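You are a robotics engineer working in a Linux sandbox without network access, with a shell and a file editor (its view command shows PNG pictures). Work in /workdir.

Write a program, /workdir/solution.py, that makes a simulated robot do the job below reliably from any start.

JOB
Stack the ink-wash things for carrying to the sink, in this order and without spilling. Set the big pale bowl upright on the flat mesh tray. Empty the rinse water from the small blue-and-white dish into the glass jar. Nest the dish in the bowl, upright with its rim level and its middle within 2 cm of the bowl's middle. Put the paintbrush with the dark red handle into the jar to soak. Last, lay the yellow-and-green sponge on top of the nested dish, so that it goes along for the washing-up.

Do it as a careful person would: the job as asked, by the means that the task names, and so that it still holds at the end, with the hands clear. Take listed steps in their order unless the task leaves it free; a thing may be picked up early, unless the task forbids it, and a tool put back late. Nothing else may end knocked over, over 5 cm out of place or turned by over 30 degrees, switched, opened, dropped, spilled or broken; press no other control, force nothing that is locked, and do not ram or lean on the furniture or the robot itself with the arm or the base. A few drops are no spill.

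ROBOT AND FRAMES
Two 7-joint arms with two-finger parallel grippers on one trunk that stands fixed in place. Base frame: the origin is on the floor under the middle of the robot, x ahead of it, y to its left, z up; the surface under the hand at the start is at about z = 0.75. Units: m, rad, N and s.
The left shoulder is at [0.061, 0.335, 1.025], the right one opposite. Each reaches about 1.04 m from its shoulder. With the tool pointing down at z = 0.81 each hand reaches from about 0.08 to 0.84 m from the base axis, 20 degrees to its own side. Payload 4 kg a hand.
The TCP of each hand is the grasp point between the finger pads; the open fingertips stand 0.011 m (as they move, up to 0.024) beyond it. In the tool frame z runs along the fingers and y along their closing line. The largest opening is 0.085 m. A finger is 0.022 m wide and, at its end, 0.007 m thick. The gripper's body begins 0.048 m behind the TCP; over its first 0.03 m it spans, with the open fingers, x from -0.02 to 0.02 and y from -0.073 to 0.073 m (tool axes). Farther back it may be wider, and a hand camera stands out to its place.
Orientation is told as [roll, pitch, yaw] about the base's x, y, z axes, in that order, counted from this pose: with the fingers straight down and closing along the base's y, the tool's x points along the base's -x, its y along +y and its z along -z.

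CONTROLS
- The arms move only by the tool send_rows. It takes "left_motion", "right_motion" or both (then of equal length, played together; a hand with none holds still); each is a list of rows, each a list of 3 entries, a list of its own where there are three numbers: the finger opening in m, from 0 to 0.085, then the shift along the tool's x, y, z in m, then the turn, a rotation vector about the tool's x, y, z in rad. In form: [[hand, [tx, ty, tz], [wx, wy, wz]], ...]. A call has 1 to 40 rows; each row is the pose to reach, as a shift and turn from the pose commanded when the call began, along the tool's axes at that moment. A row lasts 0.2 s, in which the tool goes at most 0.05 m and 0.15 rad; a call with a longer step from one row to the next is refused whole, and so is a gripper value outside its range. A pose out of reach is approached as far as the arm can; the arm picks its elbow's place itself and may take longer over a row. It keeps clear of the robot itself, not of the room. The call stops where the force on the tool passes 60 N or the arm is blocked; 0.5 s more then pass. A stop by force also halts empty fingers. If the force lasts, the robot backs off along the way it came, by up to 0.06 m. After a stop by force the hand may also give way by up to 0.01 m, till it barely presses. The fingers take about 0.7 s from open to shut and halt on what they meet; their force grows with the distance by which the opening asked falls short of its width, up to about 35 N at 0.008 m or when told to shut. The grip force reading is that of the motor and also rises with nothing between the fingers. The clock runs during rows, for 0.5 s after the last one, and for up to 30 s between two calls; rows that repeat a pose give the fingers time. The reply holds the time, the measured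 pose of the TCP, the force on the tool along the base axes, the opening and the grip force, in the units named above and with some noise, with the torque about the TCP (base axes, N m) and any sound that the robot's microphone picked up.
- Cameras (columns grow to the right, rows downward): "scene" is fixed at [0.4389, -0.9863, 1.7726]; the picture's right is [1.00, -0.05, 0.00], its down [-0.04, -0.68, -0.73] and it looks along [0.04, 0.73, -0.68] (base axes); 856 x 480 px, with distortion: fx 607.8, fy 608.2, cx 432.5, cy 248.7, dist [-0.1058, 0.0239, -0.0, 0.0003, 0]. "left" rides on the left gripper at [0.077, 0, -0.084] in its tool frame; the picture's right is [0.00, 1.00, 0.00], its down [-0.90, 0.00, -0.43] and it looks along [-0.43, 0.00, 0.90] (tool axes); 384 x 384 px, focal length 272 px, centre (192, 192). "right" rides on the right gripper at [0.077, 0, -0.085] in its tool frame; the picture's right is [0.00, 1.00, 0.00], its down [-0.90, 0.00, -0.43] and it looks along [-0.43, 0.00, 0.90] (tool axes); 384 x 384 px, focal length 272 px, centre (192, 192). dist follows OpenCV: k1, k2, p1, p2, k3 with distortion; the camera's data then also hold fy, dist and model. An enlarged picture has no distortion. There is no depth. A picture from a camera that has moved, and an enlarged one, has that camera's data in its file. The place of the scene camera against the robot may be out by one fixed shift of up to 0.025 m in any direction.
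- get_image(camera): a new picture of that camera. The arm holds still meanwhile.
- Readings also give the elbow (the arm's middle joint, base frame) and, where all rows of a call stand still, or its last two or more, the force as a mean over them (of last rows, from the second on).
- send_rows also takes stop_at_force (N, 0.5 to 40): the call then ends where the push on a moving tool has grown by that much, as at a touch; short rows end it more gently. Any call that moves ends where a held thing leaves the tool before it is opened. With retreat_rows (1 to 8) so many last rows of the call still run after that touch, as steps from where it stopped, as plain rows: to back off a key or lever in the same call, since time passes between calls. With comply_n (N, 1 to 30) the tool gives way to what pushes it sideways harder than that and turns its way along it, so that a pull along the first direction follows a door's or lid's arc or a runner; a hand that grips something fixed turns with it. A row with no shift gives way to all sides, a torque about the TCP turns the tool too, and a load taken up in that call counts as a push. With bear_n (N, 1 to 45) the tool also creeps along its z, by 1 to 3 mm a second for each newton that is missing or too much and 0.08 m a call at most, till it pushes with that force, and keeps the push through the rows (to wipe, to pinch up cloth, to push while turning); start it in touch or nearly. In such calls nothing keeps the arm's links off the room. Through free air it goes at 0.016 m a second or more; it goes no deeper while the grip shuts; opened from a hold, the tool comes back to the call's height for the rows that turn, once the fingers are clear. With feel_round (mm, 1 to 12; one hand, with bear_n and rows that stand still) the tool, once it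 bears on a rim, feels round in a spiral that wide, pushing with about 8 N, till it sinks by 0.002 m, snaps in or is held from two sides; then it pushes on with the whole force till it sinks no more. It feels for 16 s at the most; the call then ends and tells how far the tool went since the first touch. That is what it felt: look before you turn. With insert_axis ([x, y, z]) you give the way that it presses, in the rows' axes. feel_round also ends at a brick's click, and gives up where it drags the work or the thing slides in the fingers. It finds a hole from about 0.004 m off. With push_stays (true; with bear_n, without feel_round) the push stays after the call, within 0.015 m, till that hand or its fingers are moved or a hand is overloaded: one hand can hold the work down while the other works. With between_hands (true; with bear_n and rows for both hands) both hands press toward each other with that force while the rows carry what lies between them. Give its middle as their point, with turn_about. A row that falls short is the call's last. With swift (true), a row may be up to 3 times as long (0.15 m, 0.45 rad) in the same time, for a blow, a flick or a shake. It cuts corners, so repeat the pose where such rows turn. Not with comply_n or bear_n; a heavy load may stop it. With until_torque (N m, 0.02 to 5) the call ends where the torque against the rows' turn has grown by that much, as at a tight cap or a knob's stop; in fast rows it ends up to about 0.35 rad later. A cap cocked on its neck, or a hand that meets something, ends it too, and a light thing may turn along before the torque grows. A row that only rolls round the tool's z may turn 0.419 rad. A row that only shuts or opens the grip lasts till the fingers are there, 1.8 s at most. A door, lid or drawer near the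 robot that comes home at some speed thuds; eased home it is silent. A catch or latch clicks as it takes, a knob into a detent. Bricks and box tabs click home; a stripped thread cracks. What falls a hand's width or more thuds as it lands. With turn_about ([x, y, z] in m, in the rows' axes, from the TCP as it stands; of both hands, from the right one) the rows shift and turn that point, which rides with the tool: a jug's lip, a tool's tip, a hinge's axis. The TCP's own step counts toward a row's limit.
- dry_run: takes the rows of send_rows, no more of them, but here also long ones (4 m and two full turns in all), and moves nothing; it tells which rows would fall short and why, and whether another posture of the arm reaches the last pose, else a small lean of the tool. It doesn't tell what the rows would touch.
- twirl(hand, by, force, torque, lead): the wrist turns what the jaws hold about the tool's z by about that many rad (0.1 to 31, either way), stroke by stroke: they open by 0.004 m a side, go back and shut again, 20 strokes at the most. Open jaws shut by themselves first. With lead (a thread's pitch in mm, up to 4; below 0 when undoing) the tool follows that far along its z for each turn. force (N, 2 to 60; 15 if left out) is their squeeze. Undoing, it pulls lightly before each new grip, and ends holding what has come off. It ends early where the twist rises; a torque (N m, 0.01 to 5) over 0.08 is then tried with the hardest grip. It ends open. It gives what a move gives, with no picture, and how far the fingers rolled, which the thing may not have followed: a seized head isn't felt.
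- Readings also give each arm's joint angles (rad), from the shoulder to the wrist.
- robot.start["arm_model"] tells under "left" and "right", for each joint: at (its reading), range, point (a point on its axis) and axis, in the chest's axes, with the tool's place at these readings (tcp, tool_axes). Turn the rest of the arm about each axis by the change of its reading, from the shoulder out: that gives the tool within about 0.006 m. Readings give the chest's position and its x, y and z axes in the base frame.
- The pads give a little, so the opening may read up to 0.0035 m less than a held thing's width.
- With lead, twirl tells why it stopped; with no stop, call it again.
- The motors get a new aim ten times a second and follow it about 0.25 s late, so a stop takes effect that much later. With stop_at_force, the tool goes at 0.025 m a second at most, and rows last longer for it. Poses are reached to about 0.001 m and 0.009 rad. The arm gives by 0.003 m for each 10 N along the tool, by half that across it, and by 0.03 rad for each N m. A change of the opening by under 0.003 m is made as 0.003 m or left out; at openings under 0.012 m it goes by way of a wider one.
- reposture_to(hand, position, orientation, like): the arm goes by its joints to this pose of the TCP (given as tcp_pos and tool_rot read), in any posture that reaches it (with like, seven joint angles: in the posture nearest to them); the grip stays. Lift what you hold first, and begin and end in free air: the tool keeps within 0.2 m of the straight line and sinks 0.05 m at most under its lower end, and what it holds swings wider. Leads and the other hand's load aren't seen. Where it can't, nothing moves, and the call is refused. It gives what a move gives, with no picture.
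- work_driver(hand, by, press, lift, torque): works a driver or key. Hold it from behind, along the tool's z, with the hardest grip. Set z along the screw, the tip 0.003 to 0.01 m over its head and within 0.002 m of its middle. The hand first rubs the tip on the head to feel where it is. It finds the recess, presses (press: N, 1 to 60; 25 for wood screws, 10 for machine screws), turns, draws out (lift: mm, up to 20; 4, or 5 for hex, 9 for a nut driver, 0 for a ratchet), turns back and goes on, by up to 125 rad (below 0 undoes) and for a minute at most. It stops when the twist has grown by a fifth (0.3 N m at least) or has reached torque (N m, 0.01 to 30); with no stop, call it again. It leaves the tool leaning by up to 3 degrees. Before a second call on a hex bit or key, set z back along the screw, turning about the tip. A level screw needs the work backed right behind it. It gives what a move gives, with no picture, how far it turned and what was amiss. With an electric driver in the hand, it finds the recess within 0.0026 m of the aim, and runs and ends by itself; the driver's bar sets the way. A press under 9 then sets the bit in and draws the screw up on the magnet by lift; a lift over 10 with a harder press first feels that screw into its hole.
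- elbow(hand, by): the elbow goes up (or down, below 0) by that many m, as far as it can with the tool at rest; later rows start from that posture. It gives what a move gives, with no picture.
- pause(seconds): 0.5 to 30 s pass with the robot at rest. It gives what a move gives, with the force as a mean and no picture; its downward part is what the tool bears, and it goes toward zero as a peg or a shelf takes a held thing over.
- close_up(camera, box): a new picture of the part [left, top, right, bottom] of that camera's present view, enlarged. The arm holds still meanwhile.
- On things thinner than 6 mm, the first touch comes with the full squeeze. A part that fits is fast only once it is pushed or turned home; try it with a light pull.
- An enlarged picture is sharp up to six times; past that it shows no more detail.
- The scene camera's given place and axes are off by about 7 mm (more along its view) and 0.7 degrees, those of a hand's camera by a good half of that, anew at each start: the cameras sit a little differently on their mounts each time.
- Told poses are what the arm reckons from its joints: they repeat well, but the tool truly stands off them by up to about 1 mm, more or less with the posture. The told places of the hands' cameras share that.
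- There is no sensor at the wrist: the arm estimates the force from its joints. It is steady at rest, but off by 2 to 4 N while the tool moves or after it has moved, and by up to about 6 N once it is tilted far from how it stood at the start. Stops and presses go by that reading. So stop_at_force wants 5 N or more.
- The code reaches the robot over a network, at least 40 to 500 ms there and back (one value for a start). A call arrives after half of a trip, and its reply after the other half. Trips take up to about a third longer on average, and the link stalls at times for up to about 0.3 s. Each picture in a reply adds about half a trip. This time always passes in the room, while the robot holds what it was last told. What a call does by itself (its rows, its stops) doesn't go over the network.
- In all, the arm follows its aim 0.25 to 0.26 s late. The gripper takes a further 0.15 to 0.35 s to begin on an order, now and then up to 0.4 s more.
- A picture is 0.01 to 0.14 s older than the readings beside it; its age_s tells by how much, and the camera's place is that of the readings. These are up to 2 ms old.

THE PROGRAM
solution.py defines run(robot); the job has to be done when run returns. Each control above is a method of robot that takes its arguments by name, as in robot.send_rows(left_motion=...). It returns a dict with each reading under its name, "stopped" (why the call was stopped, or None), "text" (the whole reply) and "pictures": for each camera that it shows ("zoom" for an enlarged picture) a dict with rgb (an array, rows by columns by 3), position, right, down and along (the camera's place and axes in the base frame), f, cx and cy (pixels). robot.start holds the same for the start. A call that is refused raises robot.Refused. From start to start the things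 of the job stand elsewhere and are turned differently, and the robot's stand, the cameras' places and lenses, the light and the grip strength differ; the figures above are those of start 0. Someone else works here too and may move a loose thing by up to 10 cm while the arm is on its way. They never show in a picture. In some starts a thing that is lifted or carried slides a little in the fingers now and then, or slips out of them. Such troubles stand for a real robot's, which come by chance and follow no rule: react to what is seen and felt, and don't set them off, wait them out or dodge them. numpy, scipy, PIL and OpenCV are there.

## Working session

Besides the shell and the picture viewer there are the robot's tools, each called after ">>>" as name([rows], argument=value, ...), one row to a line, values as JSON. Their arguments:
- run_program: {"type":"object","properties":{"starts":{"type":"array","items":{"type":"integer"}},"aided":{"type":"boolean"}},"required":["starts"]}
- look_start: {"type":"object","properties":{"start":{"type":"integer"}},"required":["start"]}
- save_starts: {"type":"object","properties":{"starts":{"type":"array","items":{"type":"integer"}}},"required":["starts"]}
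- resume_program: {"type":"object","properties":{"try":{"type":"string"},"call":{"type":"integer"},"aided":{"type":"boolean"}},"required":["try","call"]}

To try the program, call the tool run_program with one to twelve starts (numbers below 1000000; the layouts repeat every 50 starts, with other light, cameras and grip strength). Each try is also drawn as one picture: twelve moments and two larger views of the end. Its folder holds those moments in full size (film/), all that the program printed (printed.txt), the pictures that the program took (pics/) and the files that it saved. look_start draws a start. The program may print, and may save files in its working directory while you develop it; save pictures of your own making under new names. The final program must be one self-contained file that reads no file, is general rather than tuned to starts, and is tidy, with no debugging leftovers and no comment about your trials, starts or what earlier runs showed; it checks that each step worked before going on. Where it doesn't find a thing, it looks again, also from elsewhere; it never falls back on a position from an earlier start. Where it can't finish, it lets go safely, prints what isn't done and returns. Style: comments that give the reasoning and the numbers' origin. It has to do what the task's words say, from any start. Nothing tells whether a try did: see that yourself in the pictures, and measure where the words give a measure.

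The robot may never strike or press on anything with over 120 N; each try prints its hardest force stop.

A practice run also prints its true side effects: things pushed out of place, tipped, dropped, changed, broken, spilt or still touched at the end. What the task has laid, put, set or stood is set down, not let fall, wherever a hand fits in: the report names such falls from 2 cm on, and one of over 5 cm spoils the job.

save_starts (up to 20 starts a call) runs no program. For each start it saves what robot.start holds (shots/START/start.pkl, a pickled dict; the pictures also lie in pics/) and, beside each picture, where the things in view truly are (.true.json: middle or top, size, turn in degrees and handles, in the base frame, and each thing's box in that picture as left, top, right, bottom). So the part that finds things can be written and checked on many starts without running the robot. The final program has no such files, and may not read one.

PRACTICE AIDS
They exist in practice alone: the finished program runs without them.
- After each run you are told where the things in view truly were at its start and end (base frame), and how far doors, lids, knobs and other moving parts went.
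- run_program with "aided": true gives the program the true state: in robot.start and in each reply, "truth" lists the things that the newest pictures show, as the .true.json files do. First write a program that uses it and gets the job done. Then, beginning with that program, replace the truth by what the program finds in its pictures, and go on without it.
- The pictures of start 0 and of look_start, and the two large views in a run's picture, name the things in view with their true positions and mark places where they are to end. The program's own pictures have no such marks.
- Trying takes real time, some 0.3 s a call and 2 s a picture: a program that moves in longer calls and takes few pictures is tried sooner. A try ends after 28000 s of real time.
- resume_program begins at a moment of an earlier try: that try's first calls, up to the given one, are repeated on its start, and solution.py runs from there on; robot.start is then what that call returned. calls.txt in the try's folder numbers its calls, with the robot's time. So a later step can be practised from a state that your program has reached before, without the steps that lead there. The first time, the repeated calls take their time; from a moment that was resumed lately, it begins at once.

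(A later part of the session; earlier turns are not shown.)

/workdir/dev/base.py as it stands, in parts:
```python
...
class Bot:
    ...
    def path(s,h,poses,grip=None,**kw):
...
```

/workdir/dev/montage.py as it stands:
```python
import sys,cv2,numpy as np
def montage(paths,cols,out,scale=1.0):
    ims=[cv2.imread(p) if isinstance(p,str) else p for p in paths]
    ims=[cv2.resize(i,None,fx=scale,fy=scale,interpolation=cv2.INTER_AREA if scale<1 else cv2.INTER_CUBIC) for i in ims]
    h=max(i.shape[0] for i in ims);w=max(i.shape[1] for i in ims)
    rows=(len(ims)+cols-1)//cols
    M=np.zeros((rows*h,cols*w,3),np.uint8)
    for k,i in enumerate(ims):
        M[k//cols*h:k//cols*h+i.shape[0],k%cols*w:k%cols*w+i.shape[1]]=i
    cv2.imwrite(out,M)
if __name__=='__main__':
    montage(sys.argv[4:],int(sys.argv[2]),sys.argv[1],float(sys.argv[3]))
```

>>> run_program(starts=[0], aided=true)

```text
start 0: the program ran to its end; ended at 72 s after 51 calls; force stops 0; side effects: something was spilt; picture: runs/003_start0/film.png
truly, at the start (base frame, m): water bowl middle [0.405, 0.157, 0.775], turned -136.0 degrees; mesh tray middle [0.432, 0.429, 0.758], turned -35.0 degrees; ink dish middle [0.424, -0.107, 0.763], turned 48.0 degrees; water jar middle [0.462, -0.244, 0.797], turned 64.0 degrees; water bowl top [0.405, 0.157, 0.754], turned -136.0 degrees; wash brush middle [0.558, -0.168, 0.754], turned -83.0 degrees; sponge middle [0.75, -0.266, 0.766]; list card middle [0.655, 0.035, 0.751], turned -95.0 degrees
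truly, at the end (base frame, m): water bowl middle [0.432, 0.429, 0.792], turned -133.0 degrees; mesh tray middle [0.432, 0.429, 0.758], turned -35.0 degrees; ink dish middle [0.42, 0.1, 0.763], turned 48.0 degrees; water jar middle [0.462, -0.244, 0.797], turned 64.0 degrees; water bowl top [0.432, 0.429, 0.771], turned -133.0 degrees; wash brush middle [0.558, -0.168, 0.754], turned -83.0 degrees; sponge middle [0.75, -0.266, 0.766]; list card middle [0.655, 0.035, 0.751], turned -95.0 degrees; wash card middle [0.665, -0.12, 0.751], turned -88.0 degrees; swatch card middle [0.775, 0.055, 0.751], turned -86.0 degrees; sketchbook middle [0.726, 0.322, 0.761], turned -124.0 degrees; flower page middle [0.732, 0.323, 0.764], turned to -0.0 degrees (shut 0.0, open 184.0); sketchbook cover middle [0.73, 0.319, 0.751], turned to -0.0 degrees (shut 0.0, open 90.0); mixing tile middle [0.778, -0.115, 0.753], turned -93.0 degrees
truly, parts that move: flower page turns from 0 (shut) to 184 (open) degrees: -0 at the start, -0 to -0 on the way, -0 at the end; sketchbook cover turns from 0 (shut) to 90 (open) degrees: -0 at the start, -0 to -0 on the way, -0 at the end; fern page turns from 0 (shut) to 184 (open) degrees: -0 at the start, -0 to -0 on the way, -0 at the end
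 0.1, -0.3] op 0.0745 34.9 t 45.1
   truth ink dish [0.472, -0.287, 0.866] yaw 150.0 tilt 0 [0.853, 0.88] {}
right [ 0.471 -0.285  0.888] [ 0.   -0.05 -1.36] err [-0.0006  0.0001  0.0001] 0.002 J [-0.48  0.63 -0.95  1.84  0.66  1.01  1.02] F [-0.3, 0.8, -2.6] op 0.0745 34.7 t 47.7
   truth ink dish [0.471, -0.288, 0.878] yaw 154.0 tilt 28 [0.841, 0.915] {}
   truth water jar [0.462, -0.244, 0.797] yaw 64.0 tilt 0 [0.75, 0.845] {}
right [ 0.468 -0.274  0.895] [ 0.   -0.55 -1.36] err [ 0.0012  0.     -0.    ] 0.005 J [ 0.06  0.66 -0.69  1.82  0.92  1.3   0.58] F [2.0, 2.2, 0.2] op 0.0745 34.7 t 50.5
   truth ink dish [0.471, -0.282, 0.888] yaw 166.0 tilt 57 [0.837, 0.94] {}
   truth water jar [0.462, -0.244, 0.797] yaw 64.0 tilt 0 [0.75, 0.845] {}
right [ 0.463 -0.249  0.897] [ 0.   -1.3  -1.36] err [-0.001   0.001   0.0004] 0.006 J [ 0.63  1.03 -0.34  1.64  1.05  1.81  0.27] F [3.1, 1.1, 0.6] op 0.0745 35.0 t 54.3
   truth ink dish [0.464, -0.258, 0.898] yaw -159.0 tilt 100 [0.844, 0.953] {}
   truth water jar [0.462, -0.244, 0.797] yaw 64.0 tilt 0 [0.75, 0.845] {}
right [ 0.471 -0.287  0.877] [ 0.    0.45 -1.36] err [0.0005 0.     0.0002] 0.006 J [-0.83  0.86 -1.06  1.76  0.34  0.97  1.51] F [0.8, -0.4, -0.4] op 0.0745 34.7 t 60.1
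   truth ink dish [0.471, -0.286, 0.866] yaw 150.0 tilt 0 [0.853, 0.88] {}
right [0.42 0.1  0.88] [ 0.    0.45 -3.14] err [-0.0013 -0.0009 -0.001 ] 0.004 J [ 1.52  0.71  0.7   1.68 -0.09  0.63 -0.94] F [1.0, -0.2, 1.5] op 0.0745 34.9 t 64.9
right [0.42 0.1  0.79] [ 0.    0.45 -3.14] err [-0.0008  0.0008 -0.0004] 0.004 J [ 1.47  0.86  0.62  1.73 -0.15  0.43 -0.96] F [0.0, 0.8, -0.6] op 0.0745 34.5 t 66.8
   TEXT ["stopped in row 6 (right hand): the force on the tool changed by as much as was asked; the commanded pose now lies on the row's line, as far along as the tool got"]
   STOP stopped in row 6 (right hand): the force on the tool changed by as much as was asked; the commanded pose now lies on the row's line, as far along as the tool got
right [0.42 0.1  0.76] [ 0.    0.45 -3.14] err [0.0001 0.0006 0.0146] 0.005 J [ 1.47  0.89  0.61  1.73 -0.16  0.4  -0.96] F [0.5, 0.1, 0.2] op 0.0745 35.0 t 68.6
right fingers 0.085 -> 0.0853 0.1 F [0.6, 0.3, -0.1] [0.06, 0.18, 0.12] [0.4202, 0.1007, 0.7747] None
right [0.42 0.1  0.9 ] [ 0.    0.45 -3.14] err [-0.0001 -0.0011  0.0007] 0.003 J [ 1.52  0.67  0.71  1.65 -0.08  0.68 -0.94] F [1.5, 1.7, 0.5] op 0.0853 0.0 t 71.5
   truth ink dish [0.42, 0.1, 0.763] yaw 48.0 tilt 0 [0.75, 0.777] {}
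```

```bash
cd /workdir; cut -c1-230 runs/003_start0/printed.txt | head -38; cat > dev/show.py <<'E'
import sys,pickle,cv2,numpy as np
sys.path.insert(0,'dev')
from montage import montage
L=pickle.load(open(sys.argv[1]+'/log.pkl','rb'))
cam=sys.argv[2]; cols=int(sys.argv[3]); sc=float(sys.argv[4]); tags=sys.argv[5:]
ims=[]
for e in L:
    if (cam=='all' or e['cam']==cam or (cam=='hand' and e['cam']!='scene')) and (not tags or any(e['tag'].startswith(t) for t in tags)):
        im=e['pic']['rgb'][:,:,::-1].copy()
        if e['cam']=='scene': im=im[:,150:-150].copy()
        cv2.putText(im,e['tag'],(5,20),0,0.6,(0,255,0),1); ims.append(im)
montage(ims,cols,'dev/m1.png',sc)
E
python3 dev/show.py runs/003_start0 scene 4 0.7; cp dev/m1.png dev/m2.png; python3 dev/show.py runs/003_start0 hand 4 0.9
```

```text
right [ 0.5  -0.2   0.95] [ 0.    0.   -1.57] err [ 0.0004 -0.0001 -0.0002] 0.003 J [ 0.46  0.45  0.26  1.61 -0.12  1.1   1.4 ] F [1.0, 1.5, -0.4] op 0.0853 0.0 t 3.4
left [0.45 0.22 1.  ] [0.   0.   1.57] err [-0.0008  0.0002 -0.0007] 0.003 J [ 0.18  0.28 -0.12  1.68  0.04  1.18  1.26] F [0.0, -1.1, -0.8] op 0.0853 0.0 t 6.8
right [ 0.5  -0.2   0.95] [ 0.    0.   -3.14] err [ 0.      0.0001 -0.0004] 0.004 J [ 0.7   0.49  0.63  1.63 -0.31  1.13  0.  ] F [1.1, 1.2, 1.2] op 0.0853 0.1 t 10.4
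right [ 0.4  -0.3   1.05] [ 0.    0.   -3.14] err [-0.0001 -0.0012  0.    ] 0.004 J [ 0.71  0.09  0.7   1.77 -0.06  1.3   0.  ] F [2.7, -0.4, -0.8] op 0.0853 0.1 t 12.3
left [0.405 0.246 0.864] [0.2  0.   3.14] err [0.0007 0.0005 0.0006] 0.006 J [ 0.14  0.37  0.11  2.11 -0.39  0.69  0.26] F [-0.3, 0.2, -0.2] op 0.0405 0.0 t 15.8
left [0.405 0.232 0.795] [0.2  0.   3.14] err [-0.0002 -0.0005 -0.0007] 0.006 J [ 0.13  0.55  0.05  2.17 -0.53  0.46  0.39] F [-0.3, 0.7, -0.4] op 0.0405 0.0 t 17.3
left fingers 0.0 -> 0.0057 34.4 F [-0.9, 0.1, -0.4] [0.15, 0.04, 0.0] [0.4046, 0.2319, 0.7943] None
   truth water bowl [0.408, 0.156, 0.775] yaw -134.0 tilt 0 [0.75, 0.801] {}
left [0.405 0.232 0.845] [0.2  0.   3.14] err [0.0003 0.0004 0.0001] 0.008 J [ 0.21  0.42  0.13  2.13 -0.43  0.62  0.26] F [-0.5, -0.2, -3.6] op 0.0057 33.7 t 20.4
   truth water bowl [0.409, 0.157, 0.826] yaw -133.0 tilt 0 [0.8, 0.852] {}
left [0.428 0.505 0.845] [0.2  0.   3.14] err [-0.0009  0.0001 -0.0024] 0.007 J [-0.44  0.57  0.2   1.84 -0.35  0.89  0.86] F [0.2, -0.8, -4.2] op 0.0057 34.0 t 23.4
   truth water bowl [0.431, 0.429, 0.824] yaw -133.0 tilt 0 [0.798, 0.85] {}
   TEXT ["stopped in row 10 (left hand): the force on the tool changed by as much as was asked; the commanded pose now lies on the row's line, as far along as the tool got"]
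   STOP stopped in row 10 (left hand): the force on the tool changed by as much as was asked; the commanded pose now lies on the row's line, as far along as the tool got
left [0.428 0.505 0.795] [0.2  0.   3.14] err [ 0.0001 -0.0002  0.016 ] 0.005 J [-0.43  0.63  0.21  1.87 -0.41  0.81  0.92] F [0.0, 0.8, -2.1] op 0.0057 33.8 t 26.1
   truth water bowl [0.432, 0.429, 0.792] yaw -133.0 tilt 0 [0.766, 0.818] {}
left fingers 0.03 -> 0.03 0.0 F [-0.3, 0.4, 0.3] [0.01, 0.08, -0.02] [0.4284, 0.5044, 0.811] None
left [0.428 0.518 0.88 ] [0.2  0.   3.14] err [-0.0001  0.0003  0.0003] 0.004 J [-0.43  0.52  0.25  1.78 -0.34  1.    0.85] F [-0.8, 0.7, -0.2] op 0.03 0.1 t 28.7
   truth water bowl [0.432, 0.429, 0.792] yaw -133.0 tilt 0 [0.767, 0.817] {}
   truth mesh tray [0.432, 0.429, 0.758] yaw -35.0 tilt 0 [0.75, 0.767] {}
left [0.4  0.45 1.  ] [0.   0.   3.14] err [-0.0005  0.0002 -0.0001] 0.003 J [-0.11  0.18  0.28  1.83 -0.05  1.15  0.4 ] F [0.4, -0.1, -0.9] op 0.0853 0.1 t 30.8
right [ 0.424 -0.107  0.893] [ 0.    0.45 -3.14] err [0.0001 0.0004 0.0008] 0.002 J [ 1.25  0.35  0.61  2.19  0.28  0.32 -0.96] F [1.0, 0.8, 0.9] op 0.0853 0.1 t 32.9
right [ 0.424 -0.107  0.808] [ 0.    0.45 -3.14] err [ 0.0005 -0.0002 -0.001 ] 0.002 J [ 1.18  0.6   0.56  2.28  0.23 -0.   -0.98] F [-0.2, 0.8, 0.4] op 0.0853 0.0 t 34.1
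right [ 0.424 -0.107  0.773] [ 0.    0.45 -3.14] err [0.0003 0.0002 0.0005] 0.0 J [ 1.16  0.7   0.54  2.3   0.21 -0.11 -1.  ] F [2.1, -0.2, 1.9] op 0.0853 0.1 t 35.6
right fingers 0.06 -> 0.0745 34.5 F [2.0, -0.2, 3.0] [0.14, 0.6, 0.23] [0.4241, -0.1067, 0.7738] None
   truth ink dish [0.424, -0.107, 0.763] yaw 48.0 tilt 0 [0.75, 0.777] {}
right [ 0.424 -0.107  0.883] [ 0.    0.45 -3.14] err [-0.0003  0.     -0.0003] 0.002 J [ 1.25  0.38  0.62  2.21  0.25  0.27 -0.93] F [0.8, -0.3, -1.7] op 0.0745 34.3 t 39.6
   truth ink dish [0.424, -0.107, 0.872] yaw 48.0 tilt 0 [0.859, 0.885] {}
right [ 0.471 -0.287  0.877] [ 0.    0.45 -1.36] err [ 0.0008 -0.0005 -0.0003] 0.005 J [-0.87  0.92 -1.17  1.77  0.45  1.    1.41] F [-0.8, 0.1, -0.3] op 0.0745 34.9 t 45.1
   truth ink dish [0.472, -0.287, 0.866] yaw 150.0 tilt 0 [0.853, 0.88] {}
right [ 0.471 -0.285  0.888] [ 0.   -0.05 -1.36] err [-0.0006  0.0001  0.0001] 0.002 J [-0.48  0.63 -0.95  1.84  0.66  1.01  1.02] F [-0.3, 0.8, -2.6] op 0.0745 34.7 t 47.7
   truth ink dish [0.471, -0.288, 0.878] yaw 154.0 tilt 28 [0.841, 0.915] {}
   truth water jar [0.462, -0.244, 0.797] yaw 64.0 tilt 0 [0.75, 0.845] {}
right [ 0.468 -0.274  0.895] [ 0.   -0.55 -1.36] err [ 0.0012  0.     -0.    ] 0.005 J [ 0.06  0.66 -0.69  1.82  0.92  1.3   0.58] F [2.0, 2.2, 0.2] op 0.0745 34.7 t 50.5
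   truth ink dish [0.471, -0.282, 0.888] yaw 166.0 tilt 57 [0.837, 0.94] {}
   truth water jar [0.462, -0.244, 0.797] yaw 64.0 tilt 0 [0.75, 0.845] {}
right [ 0.463 -0.249  0.897] [ 0.   -1.3  -1.36] err [-0.001   0.001   0.0004] 0.006 J [ 0.63  1.03 -0.34  1.64  1.05  1.81  0.27] F [3.1, 1.1, 0.6] op 0.0745 35.0 t 54.3
   truth ink dish [0.464, -0.258, 0.898] yaw -159.0 tilt 100 [0.844, 0.953] {}
```

View /workdir/dev/m2.png

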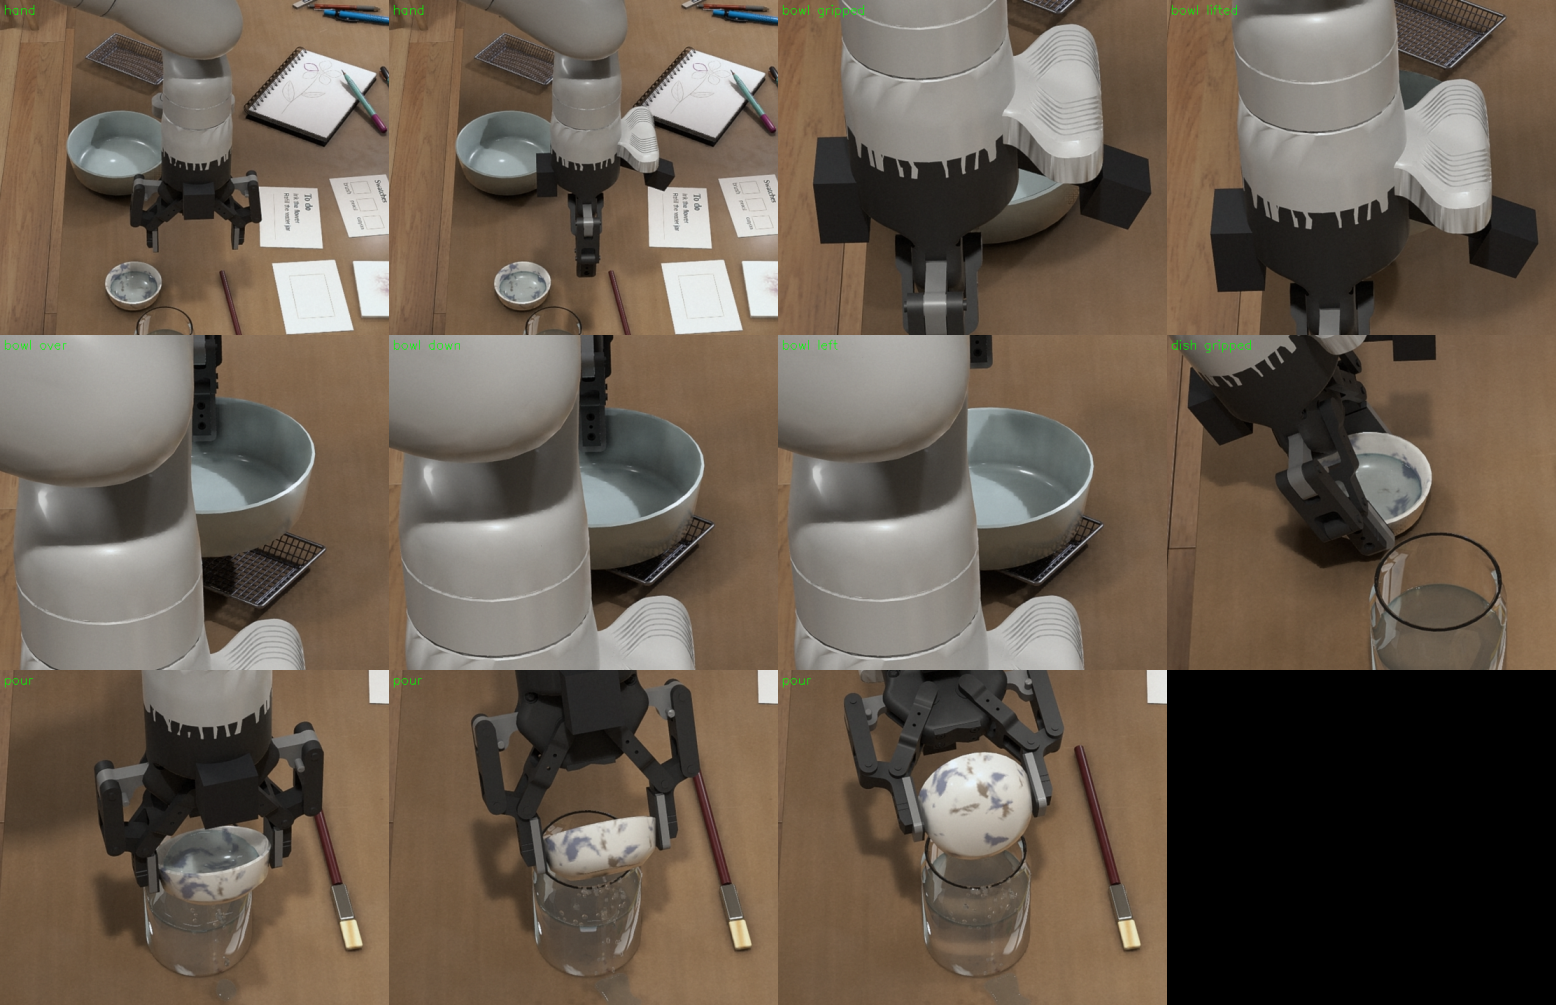

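View /workdir/dev/m1.png

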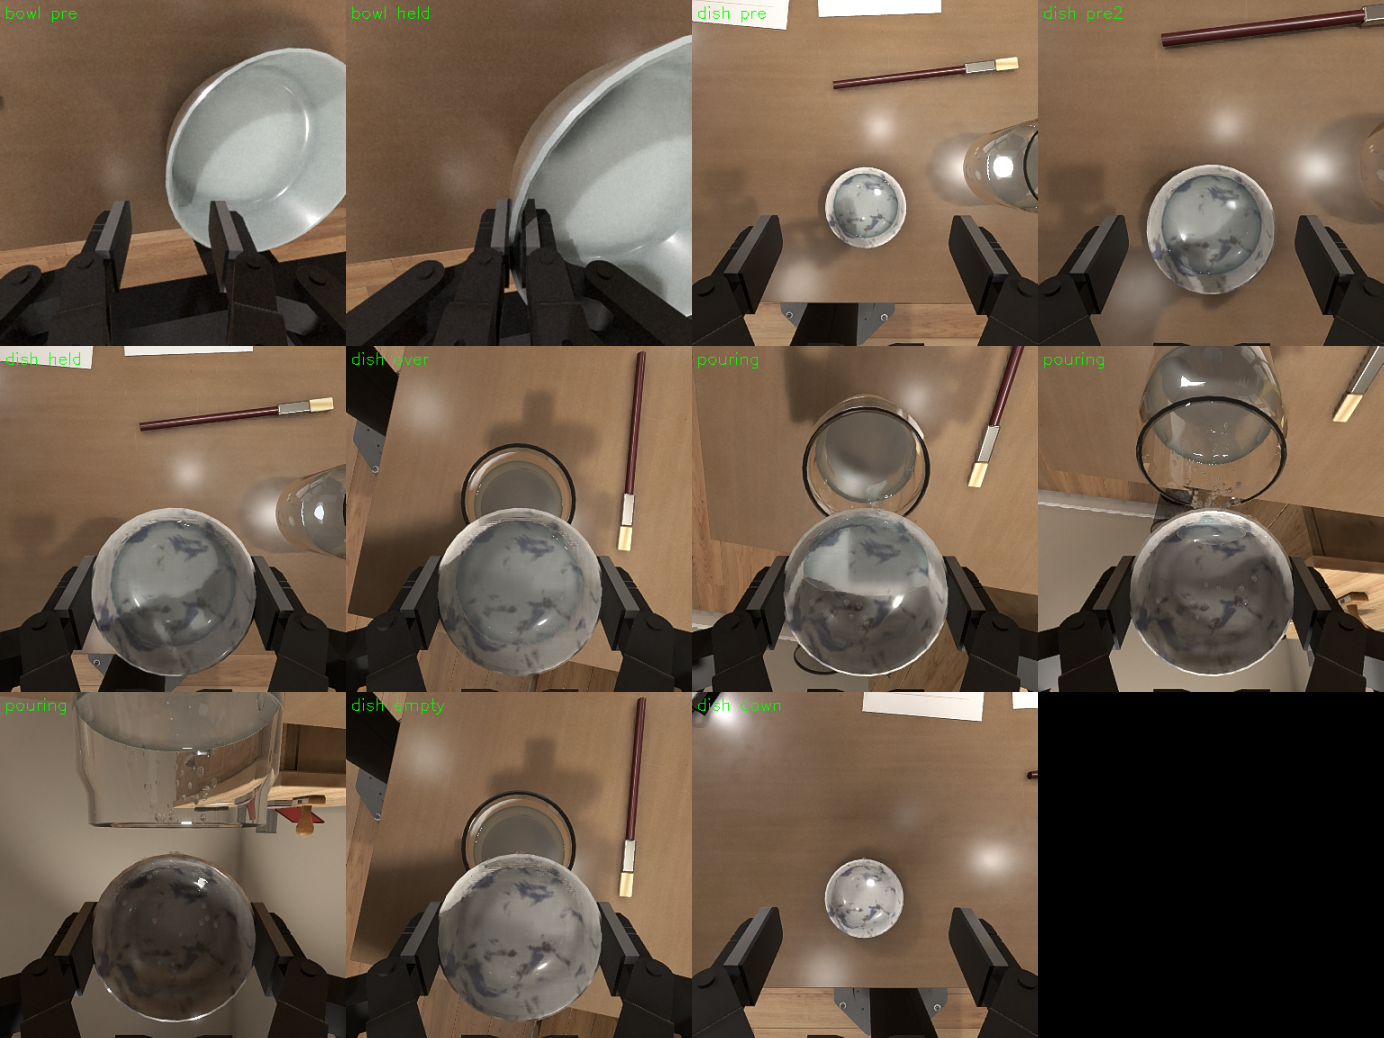

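```bash
cd /workdir; python3 dev/show.py runs/003_start0 scene 3 1.0 pour; cat runs/003_start0/calls.txt | tail -28 | tr '\n' ';'
```

```text
24 33.0 s get_image;25 34.1 s send_rows;26 34.2 s get_image;27 35.6 s send_rows;28 37.2 s send_rows;29 37.2 s close_up;30 39.6 s send_rows;31 39.7 s get_image;32 45.1 s send_rows;33 45.1 s get_image;34 47.7 s send_rows;35 47.8 s close_up;36 47.9 s get_image;37 50.5 s send_rows;38 50.6 s close_up;39 50.7 s get_image;40 54.3 s send_rows;41 54.4 s close_up;42 54.5 s get_image;43 56.5 s pause;44 60.1 s send_rows;45 60.2 s get_image;46 64.9 s send_rows;47 66.8 s send_rows;48 68.6 s send_rows;49 70.2 s send_rows;50 71.5 s send_rows;51 71.6 s get_image;
```

View /workdir/dev/m1.png

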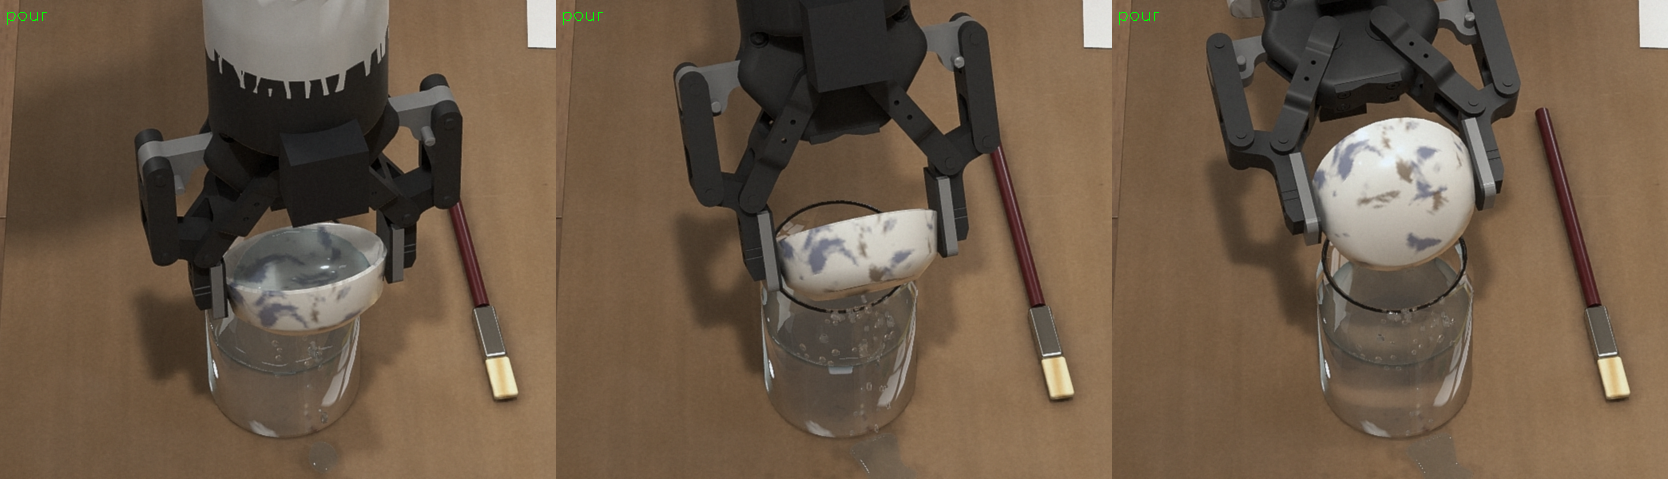

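```bash
cd /workdir; python3 - <<'E'
import pickle,numpy as np
for s in range(20):
    d=pickle.load(open(f'shots/{s}/start.pkl','rb')); P=d['pictures']
    print(s,P['scene']['position'],P['scene']['along'],round(P['scene']['f']),'| hand f',P['left']['f'],P['right']['f'],P['left']['cx'],P['left'].get('dist'),'| L',d['left_tcp_pos'],np.round(d['left_tool_rot'],2),'R',d['right_tcp_pos'],np.round(d['right_tool_rot'],2),d['left_joint angles'][6],d['right_joint angles'][6])
E
python3 dev/montage.py dev/m1.png 5 0.8 shots/{1,2,3,4,5,6,7,8,9,10}/pics/000_{left,right}.png
```

```text
0 [ 0.4389 -0.9863  1.7726] [ 0.0391  0.7312 -0.6811] 608 | hand f 272.2 272.2 192.0 None | L [0.4483, 0.102, 1.0961] [0. 0. 0.] R [0.3298, -0.1806, 1.2003] [ 0. -0. -0.] 2.48 2.639
1 [0.8983 0.5494 1.7516] [-0.5314 -0.4135 -0.7394] 494 | hand f 272.2 272.2 192.0 None | L [0.3693, 0.0723, 1.1838] [-0. -0.  0.] R [0.3288, -0.1819, 1.2052] [ 0. -0. -0.] 2.423 2.641
2 [0.4347 0.8782 1.617 ] [-0.1331 -0.7555 -0.6415] 444 | hand f 272.2 272.2 192.0 None | L [0.4592, 0.0211, 1.1642] [ 0. -0.  0.] R [0.4054, -0.4481, 1.1505] [ 0. -0.  0.] 2.407 -2.538
3 [ 0.8139 -0.4837  1.8028] [-0.3406  0.3551 -0.8706] 382 | hand f 272.2 272.2 192.0 None | L [0.3677, 0.0809, 1.1465] [0. 0. 0.] R [0.3488, -0.3008, 1.2179] [ 0.  0. -0.] 2.473 2.56
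4 [ 0.7311 -0.8196  1.4703] [-0.2513  0.7418 -0.6218] 543 | hand f 272.2 272.2 192.0 None | L [0.5426, 0.03, 1.0959] [0. 0. 0.] R [0.3621, -0.4062, 1.1577] [-0.  0. -0.] 2.532 -2.892
5 [ 0.8816 -0.4319  1.6473] [-0.4879  0.3348 -0.8061] 456 | hand f 272.2 272.2 192.0 None | L [0.4508, 0.0901, 1.0959] [ 0.  0. -0.] R [0.3238, -0.1917, 1.2024] [0. 0. 0.] 2.48 2.649
6 [0.7764 0.445  1.7105] [-0.3371 -0.5447 -0.7679] 464 | hand f 272.2 272.2 192.0 None | L [0.3754, 0.0089, 1.2253] [0. 0. 0.] R [0.3045, -0.3444, 1.2137] [0. 0. 0.] 2.354 -2.82
7 [0.9596 0.4432 1.7627] [-0.5015 -0.3806 -0.7769] 502 | hand f 272.2 272.2 192.0 None | L [0.4571, 0.049, 1.1656] [0. 0. 0.] R [0.4306, -0.3319, 1.1165] [0. 0. 0.] 2.475 2.463
8 [ 0.5873 -0.7613  1.4807] [-0.286   0.6411 -0.7121] 515 | hand f 272.2 272.2 192.0 None | L [0.4533, 0.0823, 1.127] [ 0.  0. -0.] R [0.3786, -0.2616, 1.1219] [0. 0. 0.] 2.499 2.431
9 [0.7654 0.8298 1.9478] [-0.2577 -0.6609 -0.7048] 608 | hand f 272.2 272.2 192.0 None | L [0.3756, -0.0204, 1.2262] [ 0. -0.  0.] R [0.4192, -0.346, 1.1469] [0. 0. 0.] 2.344 -2.611
10 [-0.0898 -0.4832  1.6837] [ 0.4643  0.4827 -0.7425] 608 | hand f 272.2 272.2 192.0 None | L [0.4442, 0.1187, 1.0961] [ 0.  0. -0.] R [0.4396, -0.3196, 1.1228] [ 0.  0. -0.] 2.517 2.517
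11 [0.7442 0.9948 1.9286] [-0.2376 -0.6507 -0.7212] 608 | hand f 272.2 272.2 192.0 None | L [0.3731, 0.0507, 1.1997] [0. 0. 0.] R [0.3726, -0.2698, 1.1363] [ 0. -0. -0.] 2.382 2.426
12 [ 0.6569 -0.5823  1.6161] [-0.2878  0.5433 -0.7887] 442 | hand f 272.2 272.2 192.0 None | L [0.3655, 0.0898, 1.1676] [0. 0. 0.] R [0.3161, -0.2047, 1.2027] [-0.  0. -0.] 2.473 2.672
13 [ 0.8424 -0.4366  1.7861] [-0.4331  0.2744 -0.8585] 381 | hand f 272.2 272.2 192.0 None | L [0.4523, 0.0816, 1.126] [0. 0. 0.] R [0.373, -0.2685, 1.1277] [0. 0. 0.] 2.466 2.433
14 [ 0.7704 -1.1763  1.6686] [-0.2133  0.7791 -0.5895] 608 | hand f 272.2 272.2 192.0 None | L [0.4576, 0.0451, 1.1896] [-0.  0.  0.] R [0.3639, -0.2812, 1.2101] [ 0.  0. -0.] 2.491 2.724
15 [0.7998 0.7951 1.612 ] [-0.386  -0.6819 -0.6213] 521 | hand f 272.2 272.2 192.0 None | L [0.4597, 0.0043, 1.1854] [-0. -0.  0.] R [0.415, -0.3503, 1.1279] [0. 0. 0.] 2.492 2.487
16 [0.8733 0.849  2.0445] [-0.3802 -0.5298 -0.7581] 608 | hand f 272.2 272.2 192.0 None | L [0.4551, 0.0634, 1.0956] [0. 0. 0.] R [0.3879, -0.2473, 1.1392] [ 0.  0. -0.] 2.443 2.436
17 [ 0.7308 -0.7496  1.499 ] [-0.3313  0.6492 -0.6847] 449 | hand f 272.2 272.2 192.0 None | L [0.5415, 0.0476, 1.0959] [0. 0. 0.] R [0.3388, -0.3115, 1.2138] [0. 0. 0.] 2.525 2.463
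18 [0.5775 0.8181 1.5282] [-0.1768 -0.7764 -0.605 ] 468 | hand f 272.2 272.2 192.0 None | L [0.3657, 0.0874, 1.1852] [ 0.  0. -0.] R [0.3154, -0.2053, 1.2205] [0. 0. 0.] 2.431 2.578
19 [ 0.907  -0.6615  1.5608] [-0.4555  0.5148 -0.7263] 416 | hand f 272.2 272.2 192.0 None | L [0.3572, 0.1192, 1.1826] [-0. -0.  0.] R [0.3393, -0.1624, 1.2166] [0. 0. 0.] 2.522 2.599
```

View /workdir/dev/m1.png

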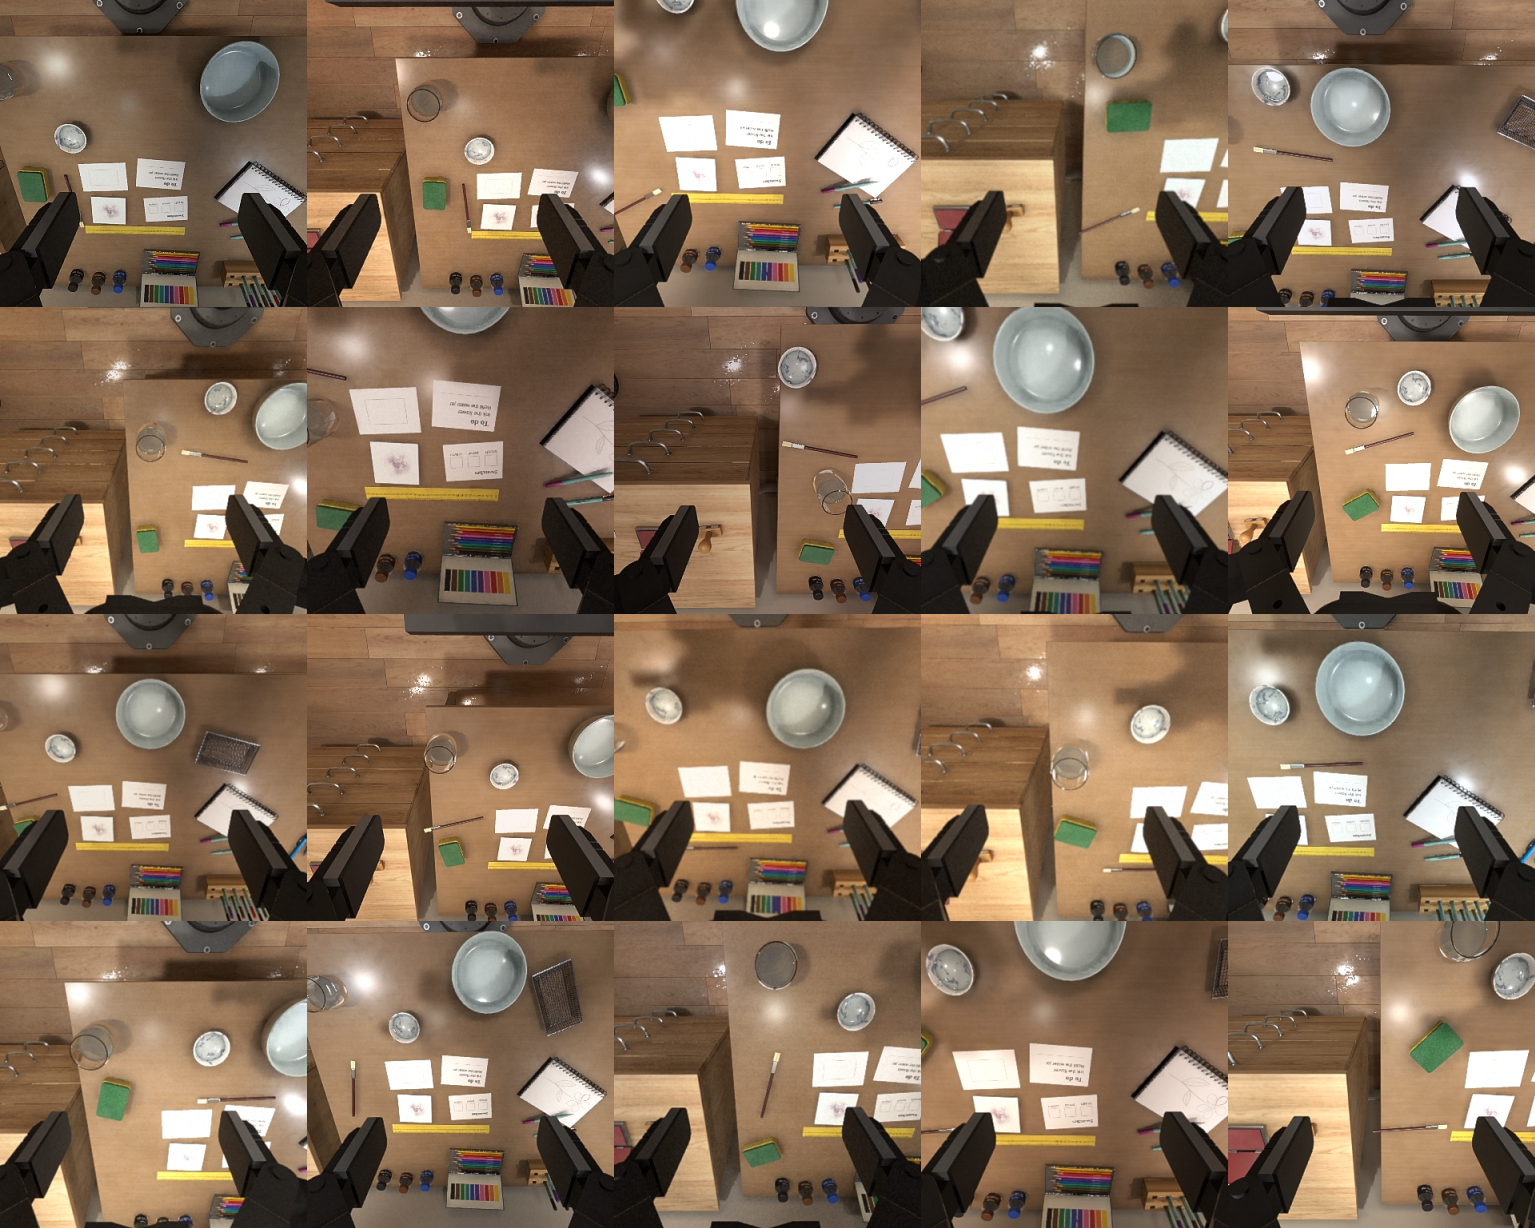

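```bash
cd /workdir; cat > dev/ov.py <<'E'
import sys,pickle,cv2,numpy as np
sys.path.insert(0,'dev')
from base import *
from montage import montage
from scipy.optimize import least_squares
L=pickle.load(open('runs/002_start0/log.pkl','rb'))
Z=[e for e in L if e['cam']=='scene' and e['box'] is not None]
def pr(pic,P):
    d=P-pic['position']; z=d@pic['along']
    return np.stack([pic['cx']+pic['f']*(d@pic['right'])/z,pic['cy']+pic['f']*(d@pic['down'])/z],-1)
a=np.linspace(0,2*np.pi,120)
def ring(c,r,z): return np.stack([c[0]+r*np.cos(a),c[1]+r*np.sin(a),0*a+z],1)
ims=[]
for e,prof,tgt in [(Z[1],[(0.079,0.801),(0.076,0.78),(0.071,0.762),(0.066,0.755),(0.056,0.75)],(441/0.8/1.25,0)),(Z[2],[(0.0375,0.777),(0.036,0.768),(0.033,0.758),(0.030,0.753),(0.024,0.75)],0),(Z[3],[(0.0325,0.845),(0.037,0.825),(0.037,0.755)],0)]:
    pic=e['pic']; c=np.array(e['truth'][e['tag']]['centre']); im=pic['rgb'][:,:,::-1].copy()
    g=cv2.GaussianBlur(im.astype(np.float32),(0,0),1.5); G=np.hypot(cv2.Sobel(g,5,1,0),cv2.Sobel(g,5,0,1)).sum(2)
    uv=pr(pic,ring(c,*prof[0])); best=(0,0,0)
    for dx in range(-110,111,1):
        for dy in range(-110,111,1):
            q=np.round(uv+[dx,dy]).astype(int); q[:,0]=q[:,0].clip(0,855); q[:,1]=q[:,1].clip(0,478)
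            s=np.sqrt(G[q[:,1],q[:,0]]).mean()
            if s>best[0]: best=(s,dx,dy)
    print(best)
    im=cv2.resize(im,None,fx=1.5,fy=1.5)
    for r,z in prof:
        for q in (pr(pic,ring(c,r,z))+best[1:])*1.5: cv2.circle(im,(int(q[0]),int(q[1])),1,(0,255,0),-1)
    ims.append(im[:,340:980])
montage(ims,3,'dev/m1.png',0.85)
E
python3 dev/ov.py
```

```text
(np.float32(18.158508), 14, -14)
(np.float32(20.286568), 14, -29)
(np.float32(17.825136), 2, -19)
```

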